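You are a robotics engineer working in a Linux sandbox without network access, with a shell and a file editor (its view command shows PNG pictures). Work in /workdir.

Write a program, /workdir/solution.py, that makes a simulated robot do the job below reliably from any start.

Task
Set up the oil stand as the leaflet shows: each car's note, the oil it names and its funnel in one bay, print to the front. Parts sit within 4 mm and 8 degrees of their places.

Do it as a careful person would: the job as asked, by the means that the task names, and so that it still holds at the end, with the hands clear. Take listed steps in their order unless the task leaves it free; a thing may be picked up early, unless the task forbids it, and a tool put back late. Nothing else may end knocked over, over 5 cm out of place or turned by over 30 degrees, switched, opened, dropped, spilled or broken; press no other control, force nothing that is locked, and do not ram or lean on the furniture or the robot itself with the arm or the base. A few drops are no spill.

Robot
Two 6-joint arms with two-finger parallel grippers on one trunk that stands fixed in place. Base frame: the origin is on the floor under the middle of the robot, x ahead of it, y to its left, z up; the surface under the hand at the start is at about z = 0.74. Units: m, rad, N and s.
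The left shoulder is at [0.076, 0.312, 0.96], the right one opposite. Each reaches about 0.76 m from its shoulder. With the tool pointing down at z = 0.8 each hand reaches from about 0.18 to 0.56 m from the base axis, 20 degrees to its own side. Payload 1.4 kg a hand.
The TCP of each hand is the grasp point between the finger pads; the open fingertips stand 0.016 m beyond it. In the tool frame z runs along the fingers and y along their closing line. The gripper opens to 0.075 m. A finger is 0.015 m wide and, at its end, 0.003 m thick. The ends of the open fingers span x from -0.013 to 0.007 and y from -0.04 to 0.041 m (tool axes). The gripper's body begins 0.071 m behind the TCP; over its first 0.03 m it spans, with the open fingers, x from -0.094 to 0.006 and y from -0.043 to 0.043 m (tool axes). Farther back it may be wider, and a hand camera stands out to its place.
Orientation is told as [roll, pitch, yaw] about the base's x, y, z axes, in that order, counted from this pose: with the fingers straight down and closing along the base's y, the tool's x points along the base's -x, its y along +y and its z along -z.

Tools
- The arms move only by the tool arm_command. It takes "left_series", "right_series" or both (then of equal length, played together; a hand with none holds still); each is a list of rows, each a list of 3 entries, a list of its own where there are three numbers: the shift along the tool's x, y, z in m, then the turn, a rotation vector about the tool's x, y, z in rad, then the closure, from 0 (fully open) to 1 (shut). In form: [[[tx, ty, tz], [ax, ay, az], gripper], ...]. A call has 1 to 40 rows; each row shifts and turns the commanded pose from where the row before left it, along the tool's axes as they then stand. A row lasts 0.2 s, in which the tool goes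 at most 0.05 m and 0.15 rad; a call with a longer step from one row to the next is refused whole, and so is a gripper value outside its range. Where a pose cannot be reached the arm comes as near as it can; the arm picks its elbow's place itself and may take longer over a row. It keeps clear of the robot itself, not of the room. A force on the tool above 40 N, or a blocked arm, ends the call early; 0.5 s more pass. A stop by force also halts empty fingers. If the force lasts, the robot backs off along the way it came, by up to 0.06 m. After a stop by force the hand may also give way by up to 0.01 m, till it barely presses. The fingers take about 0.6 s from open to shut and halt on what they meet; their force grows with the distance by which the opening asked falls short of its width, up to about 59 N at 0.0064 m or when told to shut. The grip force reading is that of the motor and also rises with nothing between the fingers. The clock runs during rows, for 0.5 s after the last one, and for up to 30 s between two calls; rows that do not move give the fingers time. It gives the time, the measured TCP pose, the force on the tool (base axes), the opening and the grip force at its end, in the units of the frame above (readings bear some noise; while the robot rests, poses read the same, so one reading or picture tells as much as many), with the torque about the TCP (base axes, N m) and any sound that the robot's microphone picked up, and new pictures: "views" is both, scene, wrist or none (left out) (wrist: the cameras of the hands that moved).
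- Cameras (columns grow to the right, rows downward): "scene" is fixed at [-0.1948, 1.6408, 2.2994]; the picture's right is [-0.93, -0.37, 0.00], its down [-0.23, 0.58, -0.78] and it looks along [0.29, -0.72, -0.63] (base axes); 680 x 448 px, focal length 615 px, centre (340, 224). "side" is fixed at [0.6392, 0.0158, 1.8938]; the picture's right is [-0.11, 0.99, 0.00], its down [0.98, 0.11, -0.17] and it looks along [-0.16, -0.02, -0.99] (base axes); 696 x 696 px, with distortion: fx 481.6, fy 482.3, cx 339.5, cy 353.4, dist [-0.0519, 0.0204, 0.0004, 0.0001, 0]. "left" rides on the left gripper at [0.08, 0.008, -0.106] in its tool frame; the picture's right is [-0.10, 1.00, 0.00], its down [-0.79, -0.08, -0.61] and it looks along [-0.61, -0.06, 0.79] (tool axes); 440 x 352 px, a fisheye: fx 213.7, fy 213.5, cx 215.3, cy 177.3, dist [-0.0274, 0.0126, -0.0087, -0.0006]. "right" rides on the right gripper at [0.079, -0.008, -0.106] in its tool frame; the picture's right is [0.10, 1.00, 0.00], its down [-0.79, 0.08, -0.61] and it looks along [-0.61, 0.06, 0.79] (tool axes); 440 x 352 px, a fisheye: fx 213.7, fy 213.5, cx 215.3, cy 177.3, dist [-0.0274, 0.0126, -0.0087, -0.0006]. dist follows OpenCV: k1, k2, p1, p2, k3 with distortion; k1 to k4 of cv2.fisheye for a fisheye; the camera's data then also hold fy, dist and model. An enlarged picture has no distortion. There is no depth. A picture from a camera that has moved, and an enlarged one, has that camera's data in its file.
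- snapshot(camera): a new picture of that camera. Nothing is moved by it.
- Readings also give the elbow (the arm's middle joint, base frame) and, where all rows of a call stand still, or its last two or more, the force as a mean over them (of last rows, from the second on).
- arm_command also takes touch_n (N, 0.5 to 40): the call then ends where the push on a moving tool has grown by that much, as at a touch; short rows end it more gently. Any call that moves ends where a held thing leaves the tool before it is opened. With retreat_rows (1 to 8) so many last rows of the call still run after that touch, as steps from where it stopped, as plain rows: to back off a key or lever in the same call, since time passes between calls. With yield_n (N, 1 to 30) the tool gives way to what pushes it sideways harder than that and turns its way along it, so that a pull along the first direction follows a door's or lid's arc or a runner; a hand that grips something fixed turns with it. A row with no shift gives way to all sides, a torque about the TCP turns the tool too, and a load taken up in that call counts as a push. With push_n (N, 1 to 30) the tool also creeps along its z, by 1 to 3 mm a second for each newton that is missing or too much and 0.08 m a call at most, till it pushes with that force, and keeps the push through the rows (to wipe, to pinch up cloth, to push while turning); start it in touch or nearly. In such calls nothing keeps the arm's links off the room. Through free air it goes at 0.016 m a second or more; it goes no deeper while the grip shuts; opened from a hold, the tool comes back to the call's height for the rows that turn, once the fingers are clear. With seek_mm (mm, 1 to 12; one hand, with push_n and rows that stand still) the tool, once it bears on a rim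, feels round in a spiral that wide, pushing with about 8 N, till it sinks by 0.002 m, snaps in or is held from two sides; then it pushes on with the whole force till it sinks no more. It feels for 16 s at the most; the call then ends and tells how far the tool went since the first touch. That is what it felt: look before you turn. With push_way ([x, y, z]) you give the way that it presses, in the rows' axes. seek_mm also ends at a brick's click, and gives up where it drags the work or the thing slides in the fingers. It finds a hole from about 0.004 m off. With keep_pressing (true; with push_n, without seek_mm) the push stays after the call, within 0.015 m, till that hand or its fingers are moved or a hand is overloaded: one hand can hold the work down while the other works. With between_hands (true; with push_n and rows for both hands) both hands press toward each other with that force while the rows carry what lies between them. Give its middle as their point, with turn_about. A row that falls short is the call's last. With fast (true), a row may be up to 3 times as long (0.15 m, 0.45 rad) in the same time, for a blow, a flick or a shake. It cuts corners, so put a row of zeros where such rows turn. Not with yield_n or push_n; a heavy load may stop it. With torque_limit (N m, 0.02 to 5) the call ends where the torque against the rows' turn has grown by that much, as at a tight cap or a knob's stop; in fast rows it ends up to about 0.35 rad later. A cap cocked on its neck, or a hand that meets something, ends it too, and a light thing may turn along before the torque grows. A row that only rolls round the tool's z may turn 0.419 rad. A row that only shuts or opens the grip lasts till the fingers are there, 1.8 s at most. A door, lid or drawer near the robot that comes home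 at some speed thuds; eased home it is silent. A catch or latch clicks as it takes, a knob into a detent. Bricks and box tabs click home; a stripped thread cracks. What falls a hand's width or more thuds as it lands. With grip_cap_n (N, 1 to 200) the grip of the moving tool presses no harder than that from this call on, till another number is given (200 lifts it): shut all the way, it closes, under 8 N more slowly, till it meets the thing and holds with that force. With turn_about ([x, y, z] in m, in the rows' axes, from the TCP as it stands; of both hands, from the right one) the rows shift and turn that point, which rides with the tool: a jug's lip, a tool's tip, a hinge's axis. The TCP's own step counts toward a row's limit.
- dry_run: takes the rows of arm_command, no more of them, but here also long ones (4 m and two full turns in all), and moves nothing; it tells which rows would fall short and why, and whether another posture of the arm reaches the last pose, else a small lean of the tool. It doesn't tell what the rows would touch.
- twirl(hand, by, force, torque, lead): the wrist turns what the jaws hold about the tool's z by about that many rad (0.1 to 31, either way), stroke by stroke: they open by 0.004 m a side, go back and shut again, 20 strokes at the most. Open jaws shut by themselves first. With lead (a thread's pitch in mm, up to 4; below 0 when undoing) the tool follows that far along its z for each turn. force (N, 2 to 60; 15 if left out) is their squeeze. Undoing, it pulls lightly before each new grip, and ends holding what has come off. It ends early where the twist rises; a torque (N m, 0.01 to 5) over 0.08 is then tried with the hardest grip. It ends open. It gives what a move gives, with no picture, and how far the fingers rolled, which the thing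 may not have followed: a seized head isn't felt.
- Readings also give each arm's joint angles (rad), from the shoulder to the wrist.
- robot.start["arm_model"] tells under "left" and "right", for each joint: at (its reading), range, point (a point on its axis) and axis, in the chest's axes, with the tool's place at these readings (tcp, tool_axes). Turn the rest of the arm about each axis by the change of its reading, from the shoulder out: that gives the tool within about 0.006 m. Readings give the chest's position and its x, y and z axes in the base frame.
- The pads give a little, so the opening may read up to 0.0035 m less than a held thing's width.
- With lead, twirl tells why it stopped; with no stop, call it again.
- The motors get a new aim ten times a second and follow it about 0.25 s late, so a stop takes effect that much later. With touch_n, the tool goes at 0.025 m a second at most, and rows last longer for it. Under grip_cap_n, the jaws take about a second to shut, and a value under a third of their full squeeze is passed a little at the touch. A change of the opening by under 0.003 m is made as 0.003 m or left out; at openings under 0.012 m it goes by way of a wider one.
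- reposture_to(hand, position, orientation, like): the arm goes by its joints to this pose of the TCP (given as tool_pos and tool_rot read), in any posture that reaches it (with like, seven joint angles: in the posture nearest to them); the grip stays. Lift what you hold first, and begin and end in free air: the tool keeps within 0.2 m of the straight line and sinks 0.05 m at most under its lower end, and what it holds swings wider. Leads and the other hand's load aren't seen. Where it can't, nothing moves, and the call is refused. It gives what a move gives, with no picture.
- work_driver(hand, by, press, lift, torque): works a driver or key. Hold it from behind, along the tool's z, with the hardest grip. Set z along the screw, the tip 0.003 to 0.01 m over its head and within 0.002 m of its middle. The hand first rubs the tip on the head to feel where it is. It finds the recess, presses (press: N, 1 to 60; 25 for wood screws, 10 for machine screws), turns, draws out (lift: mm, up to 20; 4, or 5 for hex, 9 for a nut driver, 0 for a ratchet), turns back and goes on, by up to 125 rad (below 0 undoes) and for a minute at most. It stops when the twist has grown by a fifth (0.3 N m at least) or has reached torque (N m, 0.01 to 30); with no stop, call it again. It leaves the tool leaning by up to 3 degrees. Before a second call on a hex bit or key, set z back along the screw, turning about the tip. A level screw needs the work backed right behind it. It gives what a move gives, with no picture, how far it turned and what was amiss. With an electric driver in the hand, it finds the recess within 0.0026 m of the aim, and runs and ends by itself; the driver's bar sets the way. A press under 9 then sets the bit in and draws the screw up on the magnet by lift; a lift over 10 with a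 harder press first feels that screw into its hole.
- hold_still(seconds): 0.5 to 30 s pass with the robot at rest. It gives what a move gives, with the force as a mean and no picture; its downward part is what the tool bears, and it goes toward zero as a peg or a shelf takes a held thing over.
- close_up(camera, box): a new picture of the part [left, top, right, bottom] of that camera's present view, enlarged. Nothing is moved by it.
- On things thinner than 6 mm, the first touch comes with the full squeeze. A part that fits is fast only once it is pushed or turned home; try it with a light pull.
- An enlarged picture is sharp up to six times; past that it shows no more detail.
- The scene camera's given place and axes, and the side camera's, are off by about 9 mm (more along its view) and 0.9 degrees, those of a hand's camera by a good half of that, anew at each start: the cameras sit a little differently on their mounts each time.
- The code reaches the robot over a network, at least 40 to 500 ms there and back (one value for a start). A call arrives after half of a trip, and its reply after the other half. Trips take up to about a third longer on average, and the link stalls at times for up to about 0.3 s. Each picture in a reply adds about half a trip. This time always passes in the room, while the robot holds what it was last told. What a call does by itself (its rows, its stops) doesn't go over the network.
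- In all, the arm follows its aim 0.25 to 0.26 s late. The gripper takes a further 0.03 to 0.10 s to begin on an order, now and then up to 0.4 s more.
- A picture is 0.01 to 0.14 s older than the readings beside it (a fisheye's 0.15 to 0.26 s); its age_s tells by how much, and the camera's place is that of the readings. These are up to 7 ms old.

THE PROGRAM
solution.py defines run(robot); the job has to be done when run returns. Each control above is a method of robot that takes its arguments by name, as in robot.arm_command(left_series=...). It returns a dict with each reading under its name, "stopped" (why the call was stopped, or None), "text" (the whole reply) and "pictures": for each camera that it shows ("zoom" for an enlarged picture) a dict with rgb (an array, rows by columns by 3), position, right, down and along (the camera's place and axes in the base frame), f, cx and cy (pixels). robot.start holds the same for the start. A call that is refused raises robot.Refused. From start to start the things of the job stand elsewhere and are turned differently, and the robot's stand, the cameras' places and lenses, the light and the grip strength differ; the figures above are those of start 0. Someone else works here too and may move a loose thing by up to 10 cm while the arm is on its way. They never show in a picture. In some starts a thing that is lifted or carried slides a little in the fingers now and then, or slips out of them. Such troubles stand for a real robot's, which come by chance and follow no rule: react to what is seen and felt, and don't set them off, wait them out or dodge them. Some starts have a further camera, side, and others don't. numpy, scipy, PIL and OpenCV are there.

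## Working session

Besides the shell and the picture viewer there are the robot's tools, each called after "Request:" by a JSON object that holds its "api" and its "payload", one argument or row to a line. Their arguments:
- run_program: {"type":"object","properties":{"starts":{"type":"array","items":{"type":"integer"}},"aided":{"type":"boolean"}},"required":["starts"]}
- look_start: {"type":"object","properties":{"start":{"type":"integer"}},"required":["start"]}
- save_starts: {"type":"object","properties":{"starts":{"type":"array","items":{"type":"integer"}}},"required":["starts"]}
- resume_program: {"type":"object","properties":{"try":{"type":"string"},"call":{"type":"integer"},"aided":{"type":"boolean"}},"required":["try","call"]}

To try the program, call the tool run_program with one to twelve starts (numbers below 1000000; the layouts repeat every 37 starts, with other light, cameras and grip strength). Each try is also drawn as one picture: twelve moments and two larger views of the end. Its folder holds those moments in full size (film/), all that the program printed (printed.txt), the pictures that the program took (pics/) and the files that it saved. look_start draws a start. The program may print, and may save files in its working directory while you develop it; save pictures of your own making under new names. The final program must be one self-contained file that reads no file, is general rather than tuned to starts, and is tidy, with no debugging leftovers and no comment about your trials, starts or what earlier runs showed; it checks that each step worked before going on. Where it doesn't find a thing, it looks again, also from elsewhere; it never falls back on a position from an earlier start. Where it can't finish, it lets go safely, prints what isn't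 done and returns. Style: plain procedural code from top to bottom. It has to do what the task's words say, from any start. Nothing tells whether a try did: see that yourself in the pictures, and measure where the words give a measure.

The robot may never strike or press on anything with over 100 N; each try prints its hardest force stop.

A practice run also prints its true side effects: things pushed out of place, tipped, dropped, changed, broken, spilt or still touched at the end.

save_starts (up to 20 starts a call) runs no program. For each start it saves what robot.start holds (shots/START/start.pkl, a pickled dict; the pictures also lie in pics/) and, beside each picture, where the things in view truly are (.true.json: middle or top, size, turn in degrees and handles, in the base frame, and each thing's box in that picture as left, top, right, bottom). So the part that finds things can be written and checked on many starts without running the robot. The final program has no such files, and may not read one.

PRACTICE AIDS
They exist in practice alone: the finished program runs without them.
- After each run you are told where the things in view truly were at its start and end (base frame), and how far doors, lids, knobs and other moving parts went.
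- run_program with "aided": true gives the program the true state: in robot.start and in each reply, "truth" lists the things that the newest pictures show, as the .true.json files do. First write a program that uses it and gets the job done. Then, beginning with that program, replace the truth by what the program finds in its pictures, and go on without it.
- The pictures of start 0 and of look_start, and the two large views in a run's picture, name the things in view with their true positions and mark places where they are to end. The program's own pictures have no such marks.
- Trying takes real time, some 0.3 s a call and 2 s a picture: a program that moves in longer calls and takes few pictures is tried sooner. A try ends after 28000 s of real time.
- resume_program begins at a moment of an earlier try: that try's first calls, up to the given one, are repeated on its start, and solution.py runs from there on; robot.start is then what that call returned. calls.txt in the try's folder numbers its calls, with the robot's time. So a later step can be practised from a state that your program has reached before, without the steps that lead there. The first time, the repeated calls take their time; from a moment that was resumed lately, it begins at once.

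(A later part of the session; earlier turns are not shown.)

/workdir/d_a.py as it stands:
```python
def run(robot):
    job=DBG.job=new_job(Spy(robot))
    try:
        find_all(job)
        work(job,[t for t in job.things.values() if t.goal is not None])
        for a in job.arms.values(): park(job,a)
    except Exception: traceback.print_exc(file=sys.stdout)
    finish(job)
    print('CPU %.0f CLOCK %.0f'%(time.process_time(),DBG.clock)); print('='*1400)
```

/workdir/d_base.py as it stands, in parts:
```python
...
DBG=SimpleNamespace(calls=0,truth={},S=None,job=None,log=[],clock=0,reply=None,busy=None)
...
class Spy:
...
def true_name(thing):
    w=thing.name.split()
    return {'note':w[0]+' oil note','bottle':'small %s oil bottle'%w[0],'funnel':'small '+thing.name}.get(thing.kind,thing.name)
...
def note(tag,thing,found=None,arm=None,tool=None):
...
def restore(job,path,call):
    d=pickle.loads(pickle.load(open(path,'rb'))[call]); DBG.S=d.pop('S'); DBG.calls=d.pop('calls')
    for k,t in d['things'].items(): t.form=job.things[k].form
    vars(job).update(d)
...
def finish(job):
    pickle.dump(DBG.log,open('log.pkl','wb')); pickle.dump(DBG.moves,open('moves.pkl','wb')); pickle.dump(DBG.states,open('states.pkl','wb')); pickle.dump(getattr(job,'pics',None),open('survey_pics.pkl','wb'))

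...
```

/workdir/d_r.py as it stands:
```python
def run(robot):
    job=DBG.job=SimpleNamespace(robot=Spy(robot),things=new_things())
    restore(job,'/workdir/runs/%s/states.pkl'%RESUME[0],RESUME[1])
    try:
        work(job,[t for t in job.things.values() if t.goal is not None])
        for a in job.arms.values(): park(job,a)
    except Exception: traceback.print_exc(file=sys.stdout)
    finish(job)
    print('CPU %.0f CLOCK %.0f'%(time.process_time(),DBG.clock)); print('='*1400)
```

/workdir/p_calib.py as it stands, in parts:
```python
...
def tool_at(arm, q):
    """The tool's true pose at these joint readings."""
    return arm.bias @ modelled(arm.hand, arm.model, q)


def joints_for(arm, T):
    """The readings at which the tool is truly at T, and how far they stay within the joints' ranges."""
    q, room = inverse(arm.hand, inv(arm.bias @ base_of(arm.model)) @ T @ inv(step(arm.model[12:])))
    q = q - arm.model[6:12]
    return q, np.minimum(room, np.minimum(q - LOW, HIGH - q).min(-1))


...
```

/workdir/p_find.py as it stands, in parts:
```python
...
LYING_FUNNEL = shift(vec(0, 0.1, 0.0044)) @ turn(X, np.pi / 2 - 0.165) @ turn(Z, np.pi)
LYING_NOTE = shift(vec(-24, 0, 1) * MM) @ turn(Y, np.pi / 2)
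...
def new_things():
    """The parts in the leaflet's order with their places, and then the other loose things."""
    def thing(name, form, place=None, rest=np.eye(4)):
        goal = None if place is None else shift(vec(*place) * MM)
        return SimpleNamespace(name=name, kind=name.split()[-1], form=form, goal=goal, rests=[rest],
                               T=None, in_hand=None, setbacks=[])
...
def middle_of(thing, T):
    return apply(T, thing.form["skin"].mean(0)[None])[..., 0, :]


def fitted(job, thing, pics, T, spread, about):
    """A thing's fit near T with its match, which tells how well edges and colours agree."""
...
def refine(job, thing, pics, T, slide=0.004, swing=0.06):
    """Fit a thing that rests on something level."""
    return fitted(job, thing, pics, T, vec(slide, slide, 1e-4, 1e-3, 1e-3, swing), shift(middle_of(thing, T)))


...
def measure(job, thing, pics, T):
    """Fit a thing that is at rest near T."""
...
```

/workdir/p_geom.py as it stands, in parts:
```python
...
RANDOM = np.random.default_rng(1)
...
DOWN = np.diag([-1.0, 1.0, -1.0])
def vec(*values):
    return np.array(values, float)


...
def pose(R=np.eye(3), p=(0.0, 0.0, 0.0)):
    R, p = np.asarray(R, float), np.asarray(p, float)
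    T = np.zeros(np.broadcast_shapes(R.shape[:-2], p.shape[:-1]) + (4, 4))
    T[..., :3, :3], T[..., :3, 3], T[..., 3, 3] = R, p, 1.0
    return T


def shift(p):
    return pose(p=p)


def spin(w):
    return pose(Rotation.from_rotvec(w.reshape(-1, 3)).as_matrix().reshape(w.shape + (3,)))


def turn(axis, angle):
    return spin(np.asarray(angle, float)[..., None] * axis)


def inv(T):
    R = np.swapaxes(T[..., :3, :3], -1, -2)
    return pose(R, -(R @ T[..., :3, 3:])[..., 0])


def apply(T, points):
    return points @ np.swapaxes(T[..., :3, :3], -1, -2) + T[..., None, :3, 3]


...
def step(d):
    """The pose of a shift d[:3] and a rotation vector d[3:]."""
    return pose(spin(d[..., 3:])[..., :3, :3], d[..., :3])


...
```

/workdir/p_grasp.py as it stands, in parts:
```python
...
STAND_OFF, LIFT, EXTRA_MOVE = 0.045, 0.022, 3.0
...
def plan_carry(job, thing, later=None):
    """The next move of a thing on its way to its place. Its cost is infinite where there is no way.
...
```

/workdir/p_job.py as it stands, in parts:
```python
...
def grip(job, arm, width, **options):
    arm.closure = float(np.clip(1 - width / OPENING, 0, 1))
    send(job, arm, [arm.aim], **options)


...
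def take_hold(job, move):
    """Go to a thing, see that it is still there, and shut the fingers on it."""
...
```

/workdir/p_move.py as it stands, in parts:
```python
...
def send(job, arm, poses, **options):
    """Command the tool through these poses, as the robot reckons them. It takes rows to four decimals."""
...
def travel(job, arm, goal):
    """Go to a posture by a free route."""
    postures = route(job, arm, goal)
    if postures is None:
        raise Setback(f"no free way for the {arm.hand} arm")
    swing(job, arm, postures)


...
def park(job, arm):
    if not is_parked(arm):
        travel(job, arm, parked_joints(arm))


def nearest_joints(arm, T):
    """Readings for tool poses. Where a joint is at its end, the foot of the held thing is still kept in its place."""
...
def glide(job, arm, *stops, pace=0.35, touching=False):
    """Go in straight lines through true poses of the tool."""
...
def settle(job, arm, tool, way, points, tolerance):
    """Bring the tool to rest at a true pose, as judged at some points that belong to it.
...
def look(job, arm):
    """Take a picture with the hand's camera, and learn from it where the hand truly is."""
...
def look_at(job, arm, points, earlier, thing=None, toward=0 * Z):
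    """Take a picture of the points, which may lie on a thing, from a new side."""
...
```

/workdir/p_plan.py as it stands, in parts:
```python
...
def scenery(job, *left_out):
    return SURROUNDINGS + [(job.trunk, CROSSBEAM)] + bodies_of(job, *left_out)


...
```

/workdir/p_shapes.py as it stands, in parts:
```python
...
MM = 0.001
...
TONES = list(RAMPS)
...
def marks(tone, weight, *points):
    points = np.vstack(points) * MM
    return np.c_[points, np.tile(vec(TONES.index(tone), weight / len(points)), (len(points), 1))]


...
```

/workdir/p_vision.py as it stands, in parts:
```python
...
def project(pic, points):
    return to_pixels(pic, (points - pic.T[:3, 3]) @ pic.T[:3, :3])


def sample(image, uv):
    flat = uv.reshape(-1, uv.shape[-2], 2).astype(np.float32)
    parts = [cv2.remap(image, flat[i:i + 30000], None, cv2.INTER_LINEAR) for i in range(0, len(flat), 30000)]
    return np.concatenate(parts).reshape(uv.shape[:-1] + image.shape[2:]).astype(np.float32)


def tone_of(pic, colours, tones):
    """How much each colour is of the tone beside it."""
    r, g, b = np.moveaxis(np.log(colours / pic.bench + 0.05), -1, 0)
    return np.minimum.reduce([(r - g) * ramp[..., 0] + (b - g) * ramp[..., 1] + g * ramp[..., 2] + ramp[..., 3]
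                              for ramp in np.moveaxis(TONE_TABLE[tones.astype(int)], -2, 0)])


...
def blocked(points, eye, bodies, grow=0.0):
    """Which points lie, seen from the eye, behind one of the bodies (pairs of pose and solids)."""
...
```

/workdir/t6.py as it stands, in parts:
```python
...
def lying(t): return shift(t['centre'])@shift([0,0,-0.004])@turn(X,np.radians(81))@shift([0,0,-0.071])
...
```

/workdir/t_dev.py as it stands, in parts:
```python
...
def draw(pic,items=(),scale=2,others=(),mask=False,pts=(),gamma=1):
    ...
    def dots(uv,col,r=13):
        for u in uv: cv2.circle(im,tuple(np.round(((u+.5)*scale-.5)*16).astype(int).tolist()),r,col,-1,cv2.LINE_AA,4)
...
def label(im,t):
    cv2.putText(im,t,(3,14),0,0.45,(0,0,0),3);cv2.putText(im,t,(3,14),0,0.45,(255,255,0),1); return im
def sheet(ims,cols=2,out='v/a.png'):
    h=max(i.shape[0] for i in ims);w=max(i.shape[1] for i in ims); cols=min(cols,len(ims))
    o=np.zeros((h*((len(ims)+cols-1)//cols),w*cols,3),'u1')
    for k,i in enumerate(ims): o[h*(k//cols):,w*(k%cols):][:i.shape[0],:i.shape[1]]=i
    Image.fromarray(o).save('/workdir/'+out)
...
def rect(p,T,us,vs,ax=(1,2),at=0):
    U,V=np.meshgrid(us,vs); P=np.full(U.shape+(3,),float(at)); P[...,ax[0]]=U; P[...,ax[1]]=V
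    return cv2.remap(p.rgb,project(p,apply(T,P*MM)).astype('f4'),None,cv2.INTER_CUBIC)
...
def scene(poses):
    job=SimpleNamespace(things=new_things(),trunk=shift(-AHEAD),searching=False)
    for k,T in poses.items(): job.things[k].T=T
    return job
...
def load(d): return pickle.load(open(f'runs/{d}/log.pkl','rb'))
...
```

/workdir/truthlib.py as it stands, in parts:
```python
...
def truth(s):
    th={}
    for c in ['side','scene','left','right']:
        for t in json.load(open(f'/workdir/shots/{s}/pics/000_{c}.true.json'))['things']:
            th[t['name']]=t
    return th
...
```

```bash
cd /workdir && sed -i "s/; print('='\*1400)//" d_a.py d_r.py && ./pr 030_start48 | tail -32; for r in 41 42; do ./pr 030_start$r 'PLAN|SETB|MOVED|STOP'; done; tail -25 runs/030_start48/calls.txt | cut -c1-220 | head -12
```

```text
 27 80 find grey bottle m 0.59/0.59/1361 at [90.5 163.8 72.9] r [0 0 -6.6] true [89.5 163 73.] yaw -95 tilt 0
 27 80 find blue bottle m 0.53/0.61/1722 at [-164.4 192.8 73.1] r [0 0 78.7] true [-165.5 192 73.] yaw -11 tilt 0
 27 80 find green bottle m 0.65/0.68/921 at [274.8 -310.9 72.8] r [-0 -0 158.7] true [274.5 -311 73.] yaw 71 tilt 0
 27 80 find red bottle m 0.60/0.60/1196 at [209.9 262.5 72.9] r [-0 -0 -1.4] true [209.5 262 73.] yaw -90 tilt 0 OLD
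 27 80 find orange funnel m 0.56/0.66/1325 at [10.3 -232.8 20.9] r [14.3 -111 131.7] true [9.5 -232 20.] yaw 33 tilt 81
 27 80 find blue funnel m 0.69/0.69/1006 at [95 -233.4 20.7] r [18.3 -108.5 128.9] true [94.5 -232 20.] yaw 33 tilt 81
 29 112 find blue funnel m 0.70/0.70/1142 at [95.1 -233.6 20.7] r [18.3 -108.5 128.9] true [94.5 -232 20.] yaw 33 tilt 81
 29 112 find green funnel m 0.59/0.72/1373 at [-85.6 -233.1 20.8] r [17.8 108.3 -128.6] true [-85.5 -232 20.] yaw 147 tilt 81
 29 112 find note rack m 0.67/0.68/633 at [-25.9 215.4 6.9] r [-0 0 -0.1] 
 29 112 find funnel rail m 0.77/0.77/2017 at [-230.6 -25.5 6.2] r [-0 -0 5.2] true [-230.5 -26 6.] yaw -85 tilt 0
 29 112 find drip tray m 0.53/0.53/2116 at [-131.3 -11.8 8.9] r [0 0 11.4] true [-131.5 -12 9.] yaw -79 tilt 0
PLAN call 29 drip tray set cost 2.2 left yaw -90 lean 15 y 39 to [49.5 0 11.7 0 -3 0.]
 33 137 pre-grasp drip tray m 0.77/0.77/166 at [-131.3 -11.7 9.] r [0 -0 11.3] true [-131.5 -12 9.] yaw -79 tilt 0
 36 142 gripped drip tray miss [-0.1 -0.1 0.3] [-0 0 0.1] w 2.5 F [-0.5 -0.4 -0.4] g 37
 STOP call 38 stopped in row 8 (left hand): the held thing left the tool; the commanded pose is now the measured one
SETBACK the left arm ended early: stopped in row 8 (left hand): the held thing left the tool; the commanded pose is now the measured one
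 43 151 find drip tray m 0.53/0.53/177 at [-101 -15.6 9.] r [-0 -0 -0.2] true [-98.5 -14 15.] yaw -90 tilt 15
 46 163 find drip tray m 0.35/0.35/384 at [-100.5 -16 9.] r [-0 0 0.3] true [-98.5 -14 15.] yaw -90 tilt 15
PLAN call 46 drip tray set cost 3.4 left yaw -90 lean 25 y -31 to [49.4 0 13 0 -6 0.]
 50 182 pre-grasp drip tray m 0.49/0.49/158 at [-96.8 -29.2 9.] r [-0 0 -0.] true [-98.5 -14 15.] yaw -90 tilt 15
SETBACK the drip tray is not where it was
 52 184 find drip tray m 0.49/0.49/157 at [-96.8 -29.5 9.] r [-0 0 -0.1] true [-98.5 -14 15.] yaw -90 tilt 15
 55 197 find drip tray m 0.29/0.29/370 at [-100.4 -16.3 9.] r [-0 0 0.] true [-98.5 -14 15.] yaw -90 tilt 15
 58 211 find drip tray m 0.34/0.34/574 at [-100.4 -13.7 9.] r [-0 0 -0.] true [-98.5 -14 15.] yaw -90 tilt 15
 61 224 find drip tray m 0.34/0.34/782 at [-100.4 -13.3 9.] r [-0 0 -0.] true [-98.5 -14 15.] yaw -90 tilt 15
 64 236 find drip tray m 0.33/0.33/990 at [-100.4 -13.8 9.] r [-0 0 0.] true [-98.5 -14 15.] yaw -90 tilt 15
 67 250 find drip tray m 0.33/0.33/1176 at [-100.5 -14 9.1] r [-0 0 0.] true [-98.5 -14 15.] yaw -90 tilt 15
 70 264 find drip tray m 0.34/0.34/1384 at [-100.5 -14.3 9.1] r [-0 0 0.] true [-98.5 -14 15.] yaw -90 tilt 15
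 73 275 find drip tray m 0.33/0.33/1592 at [-100.4 -14 9.1] r [-0 0 0.] true [-98.5 -14 15.] yaw -90 tilt 15
 76 289 find drip tray m 0.35/0.35/1800 at [-100.4 -14.5 9.] r [-0 0 -180.] true [-98.5 -14 15.] yaw -90 tilt 15
<run_path>.Lost: the drip tray is not to be found
CPU 68 CLOCK 302
PLAN call 27 drip tray set cost 1.2 left yaw -90 lean 15 y -21 to [49.5 0 11.7 0 -3 0.]
PLAN call 50 funnel rail set cost 0.9 right yaw 90 lean 40 y -9 to [49.5 0 108.4 0 0 0.]
MOVED 57 funnel rail [-249.5 20 6.] 91.0 at 56 -> [-253.5 21 6.] 90.0 0
PLAN call 76 orange funnel set cost 2.1 right yaw 100 lean 85 y 12 to [49.5 78 33 0 0 -60.]
PLAN call 107 orange funnel twist cost 0.3 right yaw 60 lean 45 y 6 to [49.5 78 33 0 0 0.]
PLAN call 127 blue funnel set cost 1.5 right yaw 110 lean 55 y 8 to [49.5 0 33 0 0 -30.]
PLAN call 154 blue funnel twist cost 0.2 right yaw 50 lean 35 y 4 to [49.5 0 33 0 0 0.]
PLAN call 172 green bottle stop cost 4.2 right yaw 140 lean 56 y 5 to [-190 -15 0 0 0 -30.]
PLAN call 192 green funnel set cost 1.8 right yaw -85 lean -75 y 12 to [49.5 -78 33 0 0 0.]
PLAN call 217 green funnel twist cost 0.2 right yaw 45 lean 30 y 3 to [49.5 -78 33 0 0 0.]
PLAN call 235 grey bottle set cost 0.7 left yaw -60 lean 32 y -4 to [-10.5 78 10.4 0 0 0.]
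PLAN call 261 blue bottle set cost 0.5 left yaw 20 lean 32 y 1 to [-10.5 0 10.4 0 0 0.]
PLAN call 287 green bottle set cost 0.4 right yaw 30 lean 24 y 2 to [-10.5 -78 10.4 0 0 0.]
PLAN call 309 orange note set cost 0.8 left yaw -90 lean 30 y 9 to [-60.5 78 10.4 0 -6.5 0.]
PLAN call 336 blue note set cost 0.8 left yaw -90 lean 30 y 9 to [-60.5 0 10.4 0 -6.5 0.]
PLAN call 368 green note set cost 0.9 left yaw -90 lean 25 y -1 to [-60.5 -78 10.4 0 -6.5 0.]
PLAN call 413 orange funnel twist cost 0.2 left yaw -45 lean 30 y -3 to [49.5 78 33 0 0 0.]
PLAN call 33 drip tray set cost 0.7 left yaw -90 lean 10 y -21 to [49.5 0 10.4 0 0 0.]
PLAN call 70 funnel rail set cost 0.4 left yaw -90 lean 35 y -1 to [49.5 0 108.4 0 0 0.]
PLAN call 95 orange funnel set cost 2.2 right yaw 100 lean 85 y 12 to [49.5 78 33 0 0 -60.]
PLAN call 125 orange funnel twist cost 0.5 right yaw 65 lean 55 y 8 to [49.5 78 33 0 0 0.]
PLAN call 145 blue funnel set cost 1.6 right yaw 115 lean 50 y 7 to [49.5 0 33 0 0 -60.]
PLAN call 171 blue funnel twist cost 0.5 right yaw 80 lean 45 y 7 to [49.5 0 33 0 0 0.]
PLAN call 187 green funnel set cost 2.3 right yaw -115 lean -70 y 11 to [49.5 -78 33 0 0 30.]
PLAN call 210 green funnel twist cost 0.3 right yaw 45 lean 40 y 4 to [49.5 -78 33 0 0 0.]
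PLAN call 227 grey bottle set cost 0.6 left yaw -60 lean 32 y -4 to [-10.5 78 10.4 0 0 0.]
PLAN call 255 blue bottle set cost 1.3 left yaw -10 lean 24 y -1 to [-10.5 0 10.4 0 0 0.]
PLAN call 281 green bottle stop cost 3.9 right yaw 150 lean 56 y 4 to [-190 -15 0 0 0 -60.]
PLAN call 304 green bottle set cost 0.4 left yaw -30 lean 24 y -2 to [-10.5 -78 10.4 0 0 0.]
PLAN call 328 orange note set cost 0.6 left yaw 90 lean -20 y 11 to [-60.5 78 10.4 0 -6.5 0.]
PLAN call 355 blue note set cost 0.9 left yaw -90 lean 20 y -1 to [-60.5 0 10.4 0 -6.5 0.]
PLAN call 380 blue note set cost 0.9 right yaw 90 lean 30 y -9 to [-60.5 0 10.4 0 -6.5 0.]
PLAN call 408 green note set cost 0.9 left yaw -90 lean 20 y 9 to [-60.5 -78 10.4 0 -6.5 0.]
PLAN call 440 green note set cost 0.7 right yaw 90 lean 35 y -9 to [-60.5 -78 10.4 0 -6.5 0.]
55 197.3 s arm_command
56 204.4 s arm_command
57 210.6 s arm_command
58 211.4 s arm_command
59 218.6 s arm_command
60 223.4 s arm_command
61 224.2 s arm_command
62 230.4 s arm_command
63 234.9 s arm_command
64 235.6 s arm_command
65 241.2 s arm_command
66 249.6 s arm_command
```

View /workdir/runs/030_start48/film.png

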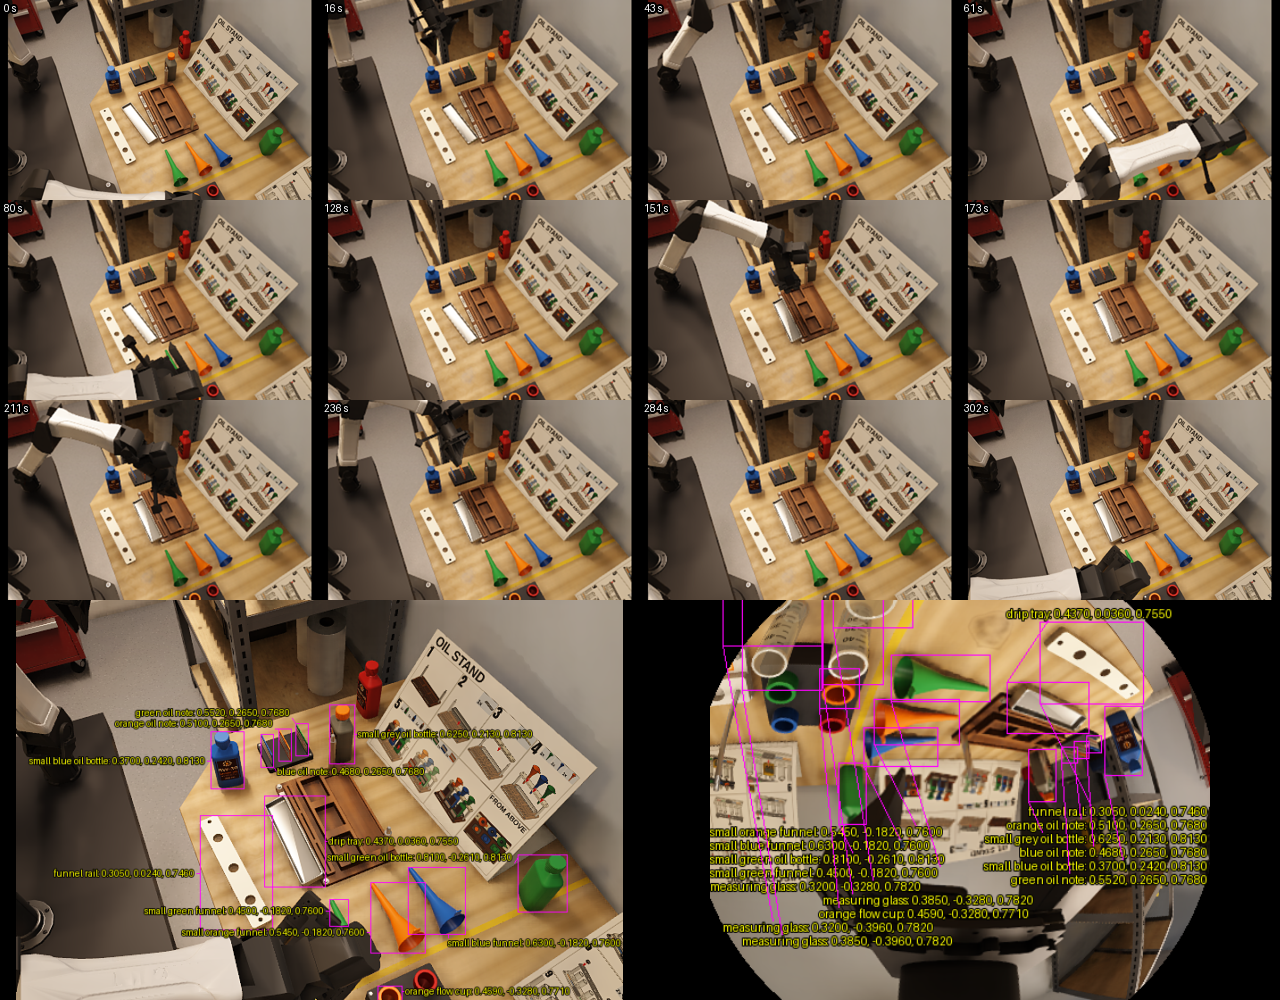

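```bash
cd /workdir && cat > d_e1.py <<'E'
def tr(thing):
    t=DBG.truth[true_name(thing)]; return {k:v for k,v in t.items() if k not in('name','box')}
def pinch(job,arm,thing,G,force,press,lift=0.03):
    grip(job,arm,0.075)
    tool=thing.T@G
    travel(job,arm,joints_for(arm,tool@shift(-STAND_OFF*Z))[0]); pics=[look(job,arm)]
    f=measure(job,thing,pics,thing.T); note('pre',thing,f)
    if f.match>0.2: thing.T=f.T
    tool=thing.T@G; near=shift(0.012*Z)@tool
    settle(job,arm,near,-Z,near[None,:3,3],0.001)
    glide(job,arm,shift(-press*Z)@tool,touching=True); note('down',thing,None,arm,tool)
    grip(job,arm,0,grip_cap_n=force); note('shut',thing,None,arm,tool)
    send(job,arm,[arm.aim]*3); note('shut',thing,None,arm,tool)
    if lift:
        glide(job,arm,shift(lift*Z)@tool); look(job,arm); note('lifted',thing,f,arm if False else None); note('lifted',thing,None,arm,shift(lift*Z)@tool); print(tr(thing))
    return tool
def edge_grasps(x,z,leans):
    # tool in the note's frame: b = lean from the note's -z toward +x
    out=[]
    for b in leans:
        for flip in (0,np.pi):
            out.append(shift(vec(x,0,z)*MM)@turn(Y,-np.radians(b))@pose(DOWN)@turn(Z,flip)@shift(-vec(1.2,0,16)*MM))
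    return np.array(out)
def run(robot):
    job=DBG.job=SimpleNamespace(robot=Spy(robot),things=new_things())
    restore(job,'/workdir/runs/%s/states.pkl'%RESUME[0],RESUME[1])
    try:
        t=job.things['orange note']; m=plan_carry(job,t); arm=m.arm
        take_hold(job,m); glide(job,arm,shift(0.035*Z)@t.T@inv(t.in_hand))
        tgt=shift(vec(-190,70,4)*MM)@turn(Z,-0.6)@turn(Y,0.35)
        travel(job,arm,nearest_joints(arm,shift(0.03*Z)@tgt@inv(t.in_hand))); glide(job,arm,tgt@inv(t.in_hand))
        arm.held=None; grip(job,arm,0.04); glide(job,arm,shift(0.08*Z)@tool_at(arm,arm.q))
        pics=[look(job,arm)]; print(tr(t))
        c=vec(*tr(t)['centre'])-DBG.S
        for a in (arm,arm,job.arms['right']): pics.append(look_at(job,a,c+dots((-.03,.03),(-.03,.03),[0]),pics,t))
        park(job,job.arms['right'])
        c=vec(*tr(t)['centre'])-DBG.S
        fs=[refine(job,t,pics,shift(c*(1,1,0))@turn(Z,a)@LYING_NOTE,0.003,0.2) for a in np.arange(0,6.28,0.2)]
        f=max(fs,key=lambda f:f.met); t.T=f.T; note('lying',t,f); pickle.dump((pics,f.T),open('lying.pkl','wb'))
        for lean,force,press in ((0,3,0.001),(35,3,0.001),(35,4,0.003),(42,4,0.002)):
            G=edge_grasps(1,30,[90-lean]); G=shift(-0.0062*np.sin(np.radians(lean))*X)@G
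            best=max(((joints_for(a,t.T@g)[1],i,h) for i,g in enumerate(G) for h,a in job.arms.items() if h=='left'))
            print('TRY',lean,force,press,best)
            if best[0]<0: continue
            try:
                tool=pinch(job,arm,t,G[best[1]],force,press)
                if arm.width>0.06 and lean:
                    here=tool_at(arm,arm.q); p=here[:3,3]
                    glide(job,arm,shift(p+0.04*Z)@turn(t.T[:3,1],-0.8)@shift(-p)@here); look(job,arm); note('turned',t,f); print(arm.width,tr(t))
                    glide(job,arm,here)
                glide(job,arm,tool); grip(job,arm,0.075); glide(job,arm,shift(0.05*Z)@tool); look(job,arm); print(tr(t))
            except Setback as e: print('SETBACK',e)
        for name,force in (('blue note',8),('green note',20)):
            t=job.things[name]; G=edge_grasps(0,36,[20])[0]
            tool=pinch(job,arm,t,G,force,0,0); look(job,arm); note('squeezed',t,f); print(tr(t))
            grip(job,arm,0.075); glide(job,arm,tool@shift(-0.05*Z))
        park(job,arm)
    except Exception: traceback.print_exc(file=sys.stdout)
    finish(job)
    print('CPU %.0f CLOCK %.0f'%(time.process_time(),DBG.clock))
E
./res 030_start41 309 d_e1.py
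```

```text
(no output)
```

Request:
{"api": "resume_program", "payload": {
  "try": "030_start41",
  "call": 309,
  "aided": true
}}

```text
start 41: the program ran to its end; ended at 967 s after 64 calls; force stops 0; side effects: none; picture: runs/031_start41/film.png
truly, at the start (base frame, m): drip tray middle [0.339, -0.018, 0.749], turned -82.0 degrees; funnel rail middle [0.236, 0.02, 0.746], turned 91.0 degrees; orange oil note middle [0.46, 0.215, 0.768], turned -90.0 degrees; small grey oil bottle middle [0.338, 0.228, 0.813], turned 37.0 degrees; small orange funnel middle [0.495, -0.232, 0.76], turned 33.0 degrees; blue oil note middle [0.418, 0.215, 0.768], turned -90.0 degrees; small blue oil bottle middle [0.59, 0.258, 0.813], turned -149.0 degrees; small blue funnel middle [0.58, -0.232, 0.76], turned 33.0 degrees; green oil note middle [0.502, 0.215, 0.768], turned -90.0 degrees; small green oil bottle middle [0.606, -0.031, 0.813], turned -152.0 degrees; small green funnel middle [0.4, -0.232, 0.76], turned 147.0 degrees; spray bottle middle [0.559, 0.57, 1.083], turned -70.0 degrees; spray bottle trigger middle [0.546, 0.604, 1.173], turned to -0.0 degrees (shut 0.0, open 20.0); measuring glass middle [0.27, -0.378, 0.782], turned -90.0 degrees; measuring glass middle [0.335, -0.378, 0.782], turned -90.0 degrees; orange flow cup middle [0.409, -0.378, 0.771], turned -90.0 degrees
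truly, at the end (base frame, m): drip tray middle [0.536, 0.001, 0.759], turned -90.0 degrees; funnel rail middle [0.535, 0.0, 0.854], turned 90.0 degrees; orange oil note middle [0.313, 0.064, 0.741], turned -124.0 degrees; small grey oil bottle middle [0.476, 0.077, 0.823], turned -90.0 degrees; small orange funnel middle [0.535, 0.073, 0.845], turned -85.0 degrees; blue oil note middle [0.418, 0.216, 0.768], turned -90.0 degrees; small blue oil bottle middle [0.475, 0.001, 0.823], turned -91.0 degrees; small blue funnel middle [0.535, -0.005, 0.845], turned -88.0 degrees; green oil note middle [0.502, 0.216, 0.768], turned -90.0 degrees; small green oil bottle middle [0.475, -0.078, 0.823], turned -91.0 degrees; small green funnel middle [0.535, -0.083, 0.845], turned -88.0 degrees; measuring glass middle [0.27, -0.446, 0.782], turned -90.0 degrees; measuring glass middle [0.27, -0.378, 0.782], turned -90.0 degrees; measuring glass middle [0.335, -0.446, 0.782], turned -90.0 degrees; measuring glass middle [0.335, -0.378, 0.782], turned -90.0 degrees; dial thermometer middle [0.337, -0.659, 0.791], turned -90.0 degrees
truly, parts that move: spray bottle trigger turns from 0 (shut) to 20 (open) degrees: -0 at the start, -0 to -0 on the way, -0 at the end
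   1.2] r [ 26.3  87.2 -26.3] true [-173.5   63.     1. ] yaw -124 tilt 90
341   914 down      orange note   miss [-1.8 -0.1 -0.2] [ 0.2  0.3 -0. ] w 74.9 F [0.  1.2 3. ] g 0
342   916 shut      orange note   miss [-0.5  0.1  0.4] [ 0.1  0.  -0. ] w 67.1 F [ 1.3 -0.8  1.7] g 19
343   918 shut      orange note   miss [-1.1 -0.6  0.3] [ 0.2 -0.1 -0.2] w 67.7 F [0.5 0.8 3.1] g 6
345   920 lifted    orange note   m 0.93/0.93/132 at [-173.2   62.6    1.2] r [ 26.3  87.2 -26.3] true [-173.5   62.    29. ] yaw -124 tilt 90
345   920 lifted    orange note   miss [-1.1 -0.6 -1.4] [ 0.3  0.2 -0.3] w 67.7 F [ 0.6 -0.3 -0.6] g 6
{'centre': [0.312, 0.062, 0.769], 'size': [0.068, 0.002, 0.048], 'yaw': -124.0, 'tilt': 90, 'foot_top_z': [0.767, 0.77], 'at': 345}
{'centre': [0.313, 0.064, 0.741], 'size': [0.068, 0.002, 0.048], 'yaw': -124.0, 'tilt': 90, 'foot_top_z': [0.74, 0.742], 'at': 349}
TRY 35 3 0.001 (np.float64(-0.1784745053576895), 0, 'left')
TRY 35 4 0.003 (np.float64(-0.1784745053576895), 0, 'left')
TRY 42 4 0.002 (np.float64(-0.55125575655615), 0, 'left')
352   931 pre       blue note     m 0.83/0.83/90 at [-66.9 215.8  28. ] r [ 0.   0.  -0.7] true [-67.5 215.   28. ] yaw -90 tilt 0
357   941 down      blue note     miss [ 0.5 -0.2  1.2] [-0.  -0.1  0.1] w 75.0 F [0.4 0.3 0.9] g 0
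358   942 shut      blue note     miss [ 0.9 -0.3  1.2] [-0.3 -0.   0. ] w 67.5 F [-0.2  0.   1.1] g 8
359   944 shut      blue note     miss [ 0.9 -0.3  1.2] [-0.3 -0.   0. ] w 67.5 F [-0.4 -0.7  0.9] g 7
360   944 squeezed  blue note     m 0.71/0.76/490 at [-174.1   62.7    1.2] r [ 26.4  87.2 -26.5] true [-67.5 216.   28. ] yaw -90 tilt 0
{'centre': [0.418, 0.216, 0.768], 'size': [0.068, 0.002, 0.048], 'yaw': -90.0, 'tilt': 0, 'foot_top_z': [0.744, 0.792], 'at': 360}
365   951 pre       green note    m 0.95/0.95/90 at [ 16.6 215.4  28. ] r [ 0.   0.  -0.2] true [ 16.5 215.   28. ] yaw -90 tilt 0
367   955 down      green note    miss [-0.7  0.8  0.9] [-0.2  0.2 -0. ] w 75.0 F [-1.1  0.1  1.5] g 0
368   956 shut      green note    miss [-0.9  0.7 -0.7] [-0.2  0.3 -0. ] w 67.3 F [-1.2  0.   1.1] g 19
369   958 shut      green note    miss [-0.9  0.7 -0.7] [-0.2  0.3 -0. ] w 67.3 F [-1.1  0.4  1.2] g 19
370   959 squeezed  green note    m 0.71/0.76/490 at [-174.1   62.7    1.2] r [ 26.4  87.2 -26.5] true [ 16.5 216.   28. ] yaw -90 tilt 1
{'centre': [0.502, 0.216, 0.768], 'size': [0.068, 0.002, 0.048], 'yaw': -90.0, 'tilt': 1, 'foot_top_z': [0.744, 0.793], 'at': 370}
CPU 9 CLOCK 967
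```

```bash
cd /workdir && cat t15.py; cat > t4.py <<'E'
pics,T=pickle.load(open('runs/031_start41/lying.pkl','rb'))
ims=[draw(p,scale=1) for p in pics[:3]]
r=[rect(p,T,np.arange(45,-45,-.25),np.arange(60,-12,-.25),at=-1) for p in pics]
L=load('028_start10'); E=[e for e in L if e[0]=='find']; print([(e[4].n,e[1],e[6]) for e in E[:6]])
ims+=[draw(e[4],scale=1) for e in E[:3]]
sheet(ims+r[:3],3)
for d in ('027_start1','027_start10','028_start10','029_start10','030_start48'):
    seen={}
    for e in load(d):
        if e[0]=='find' and ('note' in e[1] or d=='030_start48'): seen.setdefault((e[1],e[6].replace(' OLD','')),[]).append(e[4].n)
    print(d); [print('  ',k,len(v),v[0],v[-1]) for k,v in seen.items() if len(v)>1]
E
./mk t4.py; for r in 41 42; do ./pr 030_start$r 'down' | cut -c1-60| awk '{printf "%s:%s:%s ", $1,$4,$6}'; echo; done
```

```text
d=sys.argv[1]; ns=[int(x) for x in sys.argv[2:]]
ims=[]
for tag,nm,T,T0,pic,poses,tr in load(d):
    if pic.n not in ns: continue
    job=scene(poses); t=job.things[nm]
    im=draw(pic,[(t.form,T0,(255,0,255)),(t.form,T,(0,255,255))],others=scenery(job,t),scale=1.5)
    ims.append(label(im,f'{pic.n} {tag} {tr}'))
sheet(ims,3)
[(430, 'orange note', 'true [-57.5  82.   28. ] yaw -90 tilt 45'), (466, 'orange note', 'true [-101.5   73.     7. ] yaw -78 tilt 102'), (469, 'orange note', 'true [-101.5   73.     7. ] yaw -78 tilt 102'), (471, 'orange note', 'true [-101.5   73.     7. ] yaw -78 tilt 102'), (473, 'orange note', 'true [-101.5   73.     7. ] yaw -78 tilt 102'), (476, 'orange note', 'true [-101.5   73.     7. ] yaw -78 tilt 102')]
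027_start1
   ('blue note', 'true [-67.5 215.   28. ] yaw -90 tilt 0') 2 465 476
   ('blue note', 'true [-66.5 215.   28. ] yaw -90 tilt 3') 2 487 489
   ('blue note', 'true [-107.5  -31.     1. ] yaw -90 tilt 90') 2 504 507
027_start10
   ('blue note', 'true [-61.5  -5.   40. ] yaw -90 tilt 11') 5 439 450
   ('blue note', 'true [-97.5   7.    7. ] yaw -89 tilt 105') 2 476 478
028_start10
   ('orange note', 'true [-101.5   73.     7. ] yaw -78 tilt 102') 7 466 481
029_start10
   ('blue note', 'true [-70.5 190.   36. ] yaw -92 tilt 17') 109 436 702
030_start48
   ('blue funnel', 'true [  94.5 -232.    20. ] yaw 33 tilt 81') 2 27 29
   ('drip tray', 'true [-98.5 -14.   15. ] yaw -90 tilt 15') 11 43 76
70:1:rail 96:1:funnel 146:1:funnel 209:1:funnel 255:1:bottle 281:1:bottle 303:1:bottle 328:1:note 359:1:note 360:9:note 386:1:note 
89:1:rail 114:1:funnel 163:1:funnel 204:1:funnel 249:1:bottle 273:1:bottle 322:1:bottle 347:1:note 372:1:note 400:1:note 431:1:note 432:9:note 465:1:note 
```

View /workdir/v/a.png

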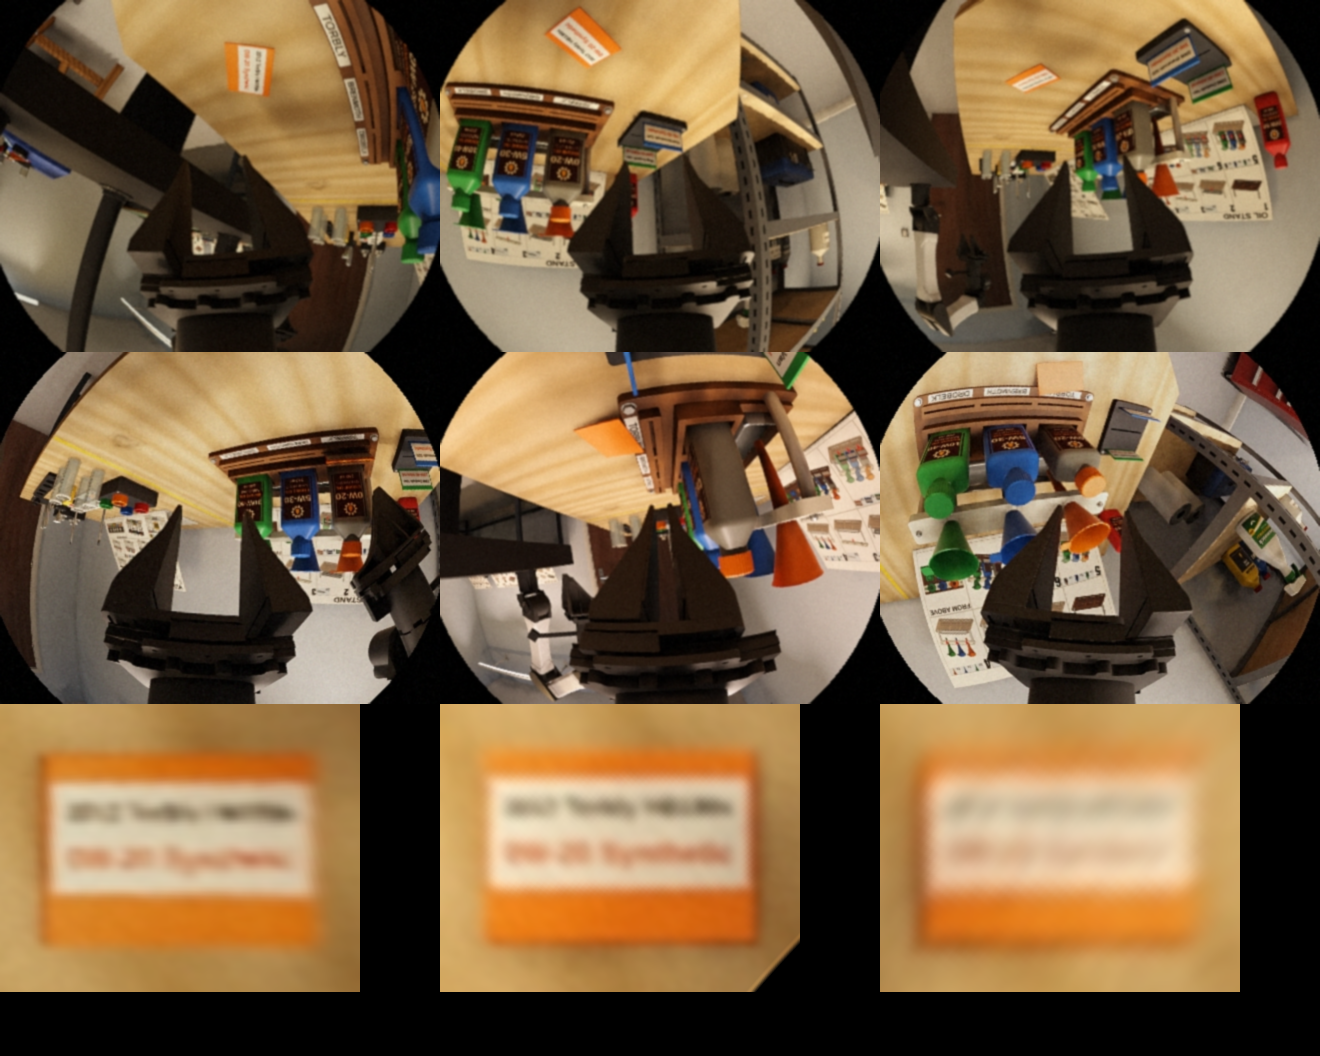

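```bash
cd /workdir && mkdir -p bak && cp p_*.py bak/ && cat > t17.py <<'E'
def all_marks(thing):
    if thing.kind!='note': return thing.form['marks']
    tone=TONES[int(thing.form['marks'][0,3])]
    row=np.linspace(-28,28,7)
    return np.vstack([marks(tone,1,dots([0],row,(44.5,3.5,9))),marks(tone,-1,dots([0],row,(-7,55)),dots([0],(-41,41),(2,13,24,35,46)))])
RESTS={'note':[np.eye(4),turn(Y,np.pi/2)],'bottle':[np.eye(4),turn(Y,np.pi/2),turn(X,np.pi/2)],'funnel':[np.eye(4),LYING_FUNNEL,LYING_FUNNEL],'tray':[np.eye(4)],'rail':[np.eye(4)]}
def evidence(pics, points, tones, others):
    total, seen = 0, 0
    for pic in pics:
        uv = project(pic, points)
        free = sample(pic.free, uv) > 0
        free[free] = ~blocked(points[free], pic.T[:3, 3], others)
        total, seen = total + free * (np.clip(tone_of(pic, sample(pic.rgb, uv), tones), 0, 1) - 0.5), seen + free
    return total / np.maximum(seen, 2)
def search_fallen(job,thing,pics,verbose=True):
    t0=time.time()
    tints, others = all_marks(thing), scenery(job, thing)[1:]
    middle, pitch, size = middle_of(thing, np.eye(4)), 0.005, (72, 72, 32)
    corner = middle_of(thing, thing.T) * (1, 1, 0) - pitch * vec(*size) * (0.5, 0.5, 0) + 0.001 * Z
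    spots = corner + pitch * dots(*map(range, size))
    tones, layer = np.unique(tints[:, 3], return_inverse=True)
    volume = evidence(pics, spots.reshape(-1, size[2], 3).astype('f4'), tones[:, None, None], others).reshape(len(tones), *size)
    volume = np.pad(volume, ((0, 0), (1, 1), (1, 1), (1, 1)))
    t1=time.time()
    hull = thing.form['skin'][::len(thing.form['skin'])//40+1]
    def scored(poses):
        poses[:, 2, 3] -= np.minimum((poses[:, 2, :3] @ hull.T).min(1) + poses[:, 2, 3], 0)
        cells = np.clip(np.rint((apply(poses, tints[:, :3]) - corner) / pitch + 1).astype(int), 0, np.add(size, 1))
        return volume[layer, cells[..., 0], cells[..., 1], cells[..., 2]] @ tints[:, 4]
    n=20000
    inner = np.flatnonzero(tints[:, 4] > 0)
    k = RANDOM.choice(inner, n)
    odds = np.exp(10 * volume[:, 1:-1, 1:-1, 1:-1].reshape(len(tones), -1))
    at = np.array([spots[RANDOM.choice(len(spots), n, p=p / p.sum())] for p in odds])[layer[k], np.arange(n)]
    rests=pose(np.array(RESTS[thing.kind])[:,:3,:3])
    poses = shift(at) @ turn(Z, RANDOM.uniform(0, 2 * np.pi, n)) @ spin(RANDOM.normal(size=(n, 3)) * RANDOM.uniform(0, 0.5, (n, 1))) @ rests[RANDOM.integers(len(rests), size=n)] @ shift(-tints[k, :3])
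    poses = poses[np.argsort(-scored(poses))[:400]]
    reach = np.linalg.norm(hull - middle, axis=1).max()
    for width, keep in ((0.008, 200), (0.006, 100), (0.005, 60), (0.004, 40), (0.003, 40), (0.002, 40), (0.002, 40)):
        noise = RANDOM.normal(size=(len(poses), 30, 6)) * width * vec(1, 1, 1, *[2 / reach] * 3) * np.linspace(0, 1, 30)[:, None]
        trials = poses[:, None] @ shift(middle) @ step(noise) @ shift(-middle)
        flat = trials.reshape(-1, 4, 4)
        score = scored(flat).reshape(len(poses), -1)
        poses, score = flat.reshape(trials.shape)[np.arange(len(poses)), score.argmax(1)], score.max(1)
        order = np.argsort(-score)[:keep]
        poses, score = poses[order], score[order]
    t2=time.time()
    fits=[]; tried=[]
    spread=vec(0.005,0.005,0.005,0.2,0.2,0.2)
    for T,s in zip(poses,score):
        if any(np.linalg.norm(apply(T-U,hull),axis=1).max()<0.012 for U in tried): continue
        tried.append(T)
        f=fitted(job,thing,pics,T,spread,shift(middle_of(thing,T))); f=fitted(job,thing,pics,f.T,spread,shift(middle_of(thing,f.T))); f.s=s; fits.append(f)
        if len(fits)>=8: break
    if verbose: print('    times %.1f %.1f %.1f'%(t1-t0,t2-t1,time.time()-t2))
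    return fits
def desc(t,f): return 'm %.2f met %.2f n %d s %.2f at %s tilt %.0f yaw %.0f'%(f.match,f.met,f.count,getattr(f,'s',0),cen(t,f.T),np.degrees(np.arccos(f.T[2,2])),np.degrees(np.arctan2(f.T[1,1],f.T[0,1]))-180)
if __name__=='__main__':
  for d,nm,a,b in (('028_start10','orange note',466,481),('029_start10','blue note',436,702),('030_start48','drip tray',43,76),('027_start10','blue note',476,478),('027_start1','blue note',504,507)):
    E=[e for e in load(d) if e[0]=='find' and e[1]==nm and a<=e[4].n<=b]
    job=scene(E[0][5]); t=job.things[nm]; print(d,nm,E[0][6],'last',cen(t,t.T))
    pics=list({e[4].n:e[4] for e in E}.values())
    for n in (2,3,4):
        if n>len(pics): break
        fits=search_fallen(job,t,pics[:n])
        for f in sorted(fits,key=lambda f:-f.match)[:3]: print('  ',n,desc(t,f))
E
./mk t17.py
```

```text
028_start10 orange note true [-101.5   73.     7. ] yaw -78 tilt 102 last [-64.2  75.3  65. ]
    times 3.6 0.3 1.0
   2 m 0.20 met 0.54 n 265 s 0.42 at [-102.4   73.4    7.7] tilt 103 yaw -258
   2 m 0.09 met 0.30 n 250 s 0.42 at [-96.2  85.9  14.7] tilt 75 yaw -166
   2 m 0.09 met 0.29 n 250 s 0.39 at [-96.2  86.   14.7] tilt 74 yaw -166
    times 5.1 0.3 1.3
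   3 m 0.23 met 0.28 n 67 s 0.37 at [ -7.8  78.  109. ] tilt 83 yaw -83
   3 m 0.09 met 0.28 n 129 s 0.36 at [-16.6  75.  145.2] tilt 65 yaw -227
   3 m 0.08 met 0.25 n 176 s 0.38 at [-16.8  90.7 146. ] tilt 93 yaw -247
    times 5.2 0.3 1.6
   4 m 0.13 met 0.25 n 56 s 0.37 at [-13.8  81.4 119.4] tilt 107 yaw -331
   4 m 0.10 met 0.23 n 111 s 0.44 at [  7.3 139.  111.2] tilt 15 yaw -52
   4 m 0.07 met 0.43 n 17 s 0.38 at [ 36.8 105.9  89.8] tilt 19 yaw -60
029_start10 blue note true [-70.5 190.   36. ] yaw -92 tilt 17 last [-65.2 158.  117.9]
    times 3.7 0.3 0.7
   2 m 0.47 met 0.47 n 108 s 0.49 at [-49.6  12.5 143.1] tilt 111 yaw -9
   2 m 0.44 met 0.49 n 96 s 0.49 at [-48.7  12.1 142.3] tilt 71 yaw -190
   2 m 0.44 met 0.50 n 103 s 0.48 at [-49.   12.3 142.6] tilt 70 yaw -189
    times 5.4 0.3 0.9
   3 m 0.29 met 0.29 n 72 s 0.57 at [-20.5   2.5 115.4] tilt 75 yaw -187
   3 m 0.29 met 0.34 n 114 s 0.60 at [-52.9  13.4 133.7] tilt 66 yaw -6
   3 m 0.22 met 0.27 n 129 s 0.60 at [-31.8  14.9 125.9] tilt 87 yaw -69
    times 6.5 0.2 1.0
   4 m 0.21 met 0.32 n 163 s 0.47 at [-23.5  11.1 119.3] tilt 78 yaw -3
   4 m 0.19 met 0.35 n 130 s 0.47 at [ -8.7  13.  124.4] tilt 42 yaw -87
   4 m 0.17 met 0.23 n 196 s 0.47 at [-24.3  10.1 119.1] tilt 78 yaw -185
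030_start48 drip tray true [-98.5 -14.   15. ] yaw -90 tilt 15 last [-41.1 -17.1  87.1]
    times 2.7 0.3 1.1
   2 m 0.67 met 0.67 n 379 s 0.81 at [-98.9 -14.1  15.7] tilt 14 yaw -270
   2 m 0.67 met 0.67 n 379 s 0.84 at [-98.8 -14.1  15.7] tilt 14 yaw -270
   2 m 0.67 met 0.67 n 379 s 0.85 at [-98.8 -14.1  15.7] tilt 14 yaw -90
    times 3.7 0.3 1.5
   3 m 0.71 met 0.71 n 537 s 0.89 at [-98.7 -13.9  15.9] tilt 14 yaw -90
   3 m 0.71 met 0.71 n 537 s 0.88 at [-98.7 -14.   15.9] tilt 14 yaw -90
   3 m 0.71 met 0.71 n 537 s 0.85 at [-98.7 -14.   15.9] tilt 14 yaw -90
    times 5.5 0.4 1.8
   4 m 0.70 met 0.70 n 744 s 0.87 at [-98.6 -14.1  15.7] tilt 15 yaw -270
   4 m 0.70 met 0.70 n 744 s 0.89 at [-98.6 -14.1  15.7] tilt 15 yaw -90
   4 m 0.70 met 0.70 n 744 s 0.89 at [-98.6 -14.1  15.7] tilt 15 yaw -90
027_start10 blue note true [-97.5   7.    7. ] yaw -89 tilt 105 last [-63.6  -3.5  31. ]
    times 3.6 0.3 0.8
   2 m 0.66 met 0.66 n 175 s 0.99 at [-97.3   7.1   7.2] tilt 75 yaw -90
   2 m 0.65 met 0.65 n 172 s 0.96 at [-97.2   7.1   7.2] tilt 105 yaw -270
   2 m 0.64 met 0.64 n 164 s 0.71 at [-97.1   7.1   7.2] tilt 75 yaw -90
027_start1 blue note true [-107.5  -31.     1. ] yaw -90 tilt 90 last [-62.7  -0.6  67.7]
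    times 3.6 0.2 0.5
   2 m 0.54 met 0.54 n 174 s 0.71 at [-107.7  -30.9    1. ] tilt 90 yaw -270
   2 m 0.54 met 0.54 n 174 s 0.92 at [-107.7  -30.9    1. ] tilt 90 yaw -270
   2 m 0.53 met 0.53 n 174 s 0.70 at [-107.7  -30.9    1. ] tilt 90 yaw -90
```

```bash
cd /workdir && cat > t4.py <<'E'
ims=[]
for d,nm,a,b,c in (('029_start10','blue note',436,702,vec(-70.5,190,36)),('028_start10','orange note',466,481,vec(-101.5,73,7))):
    E=[e for e in load(d) if e[0]=='find' and e[1]==nm and a<=e[4].n<=b]
    pics=list({e[4].n:e[4] for e in E}.values())
    for p in pics[:6]: ims.append(label(draw(p,scale=1,pts=[(c[None]*MM,(255,0,255))]),str(p.n)))
sheet(ims,3)
E
./mk t4.py
```

```text
(no output)
```

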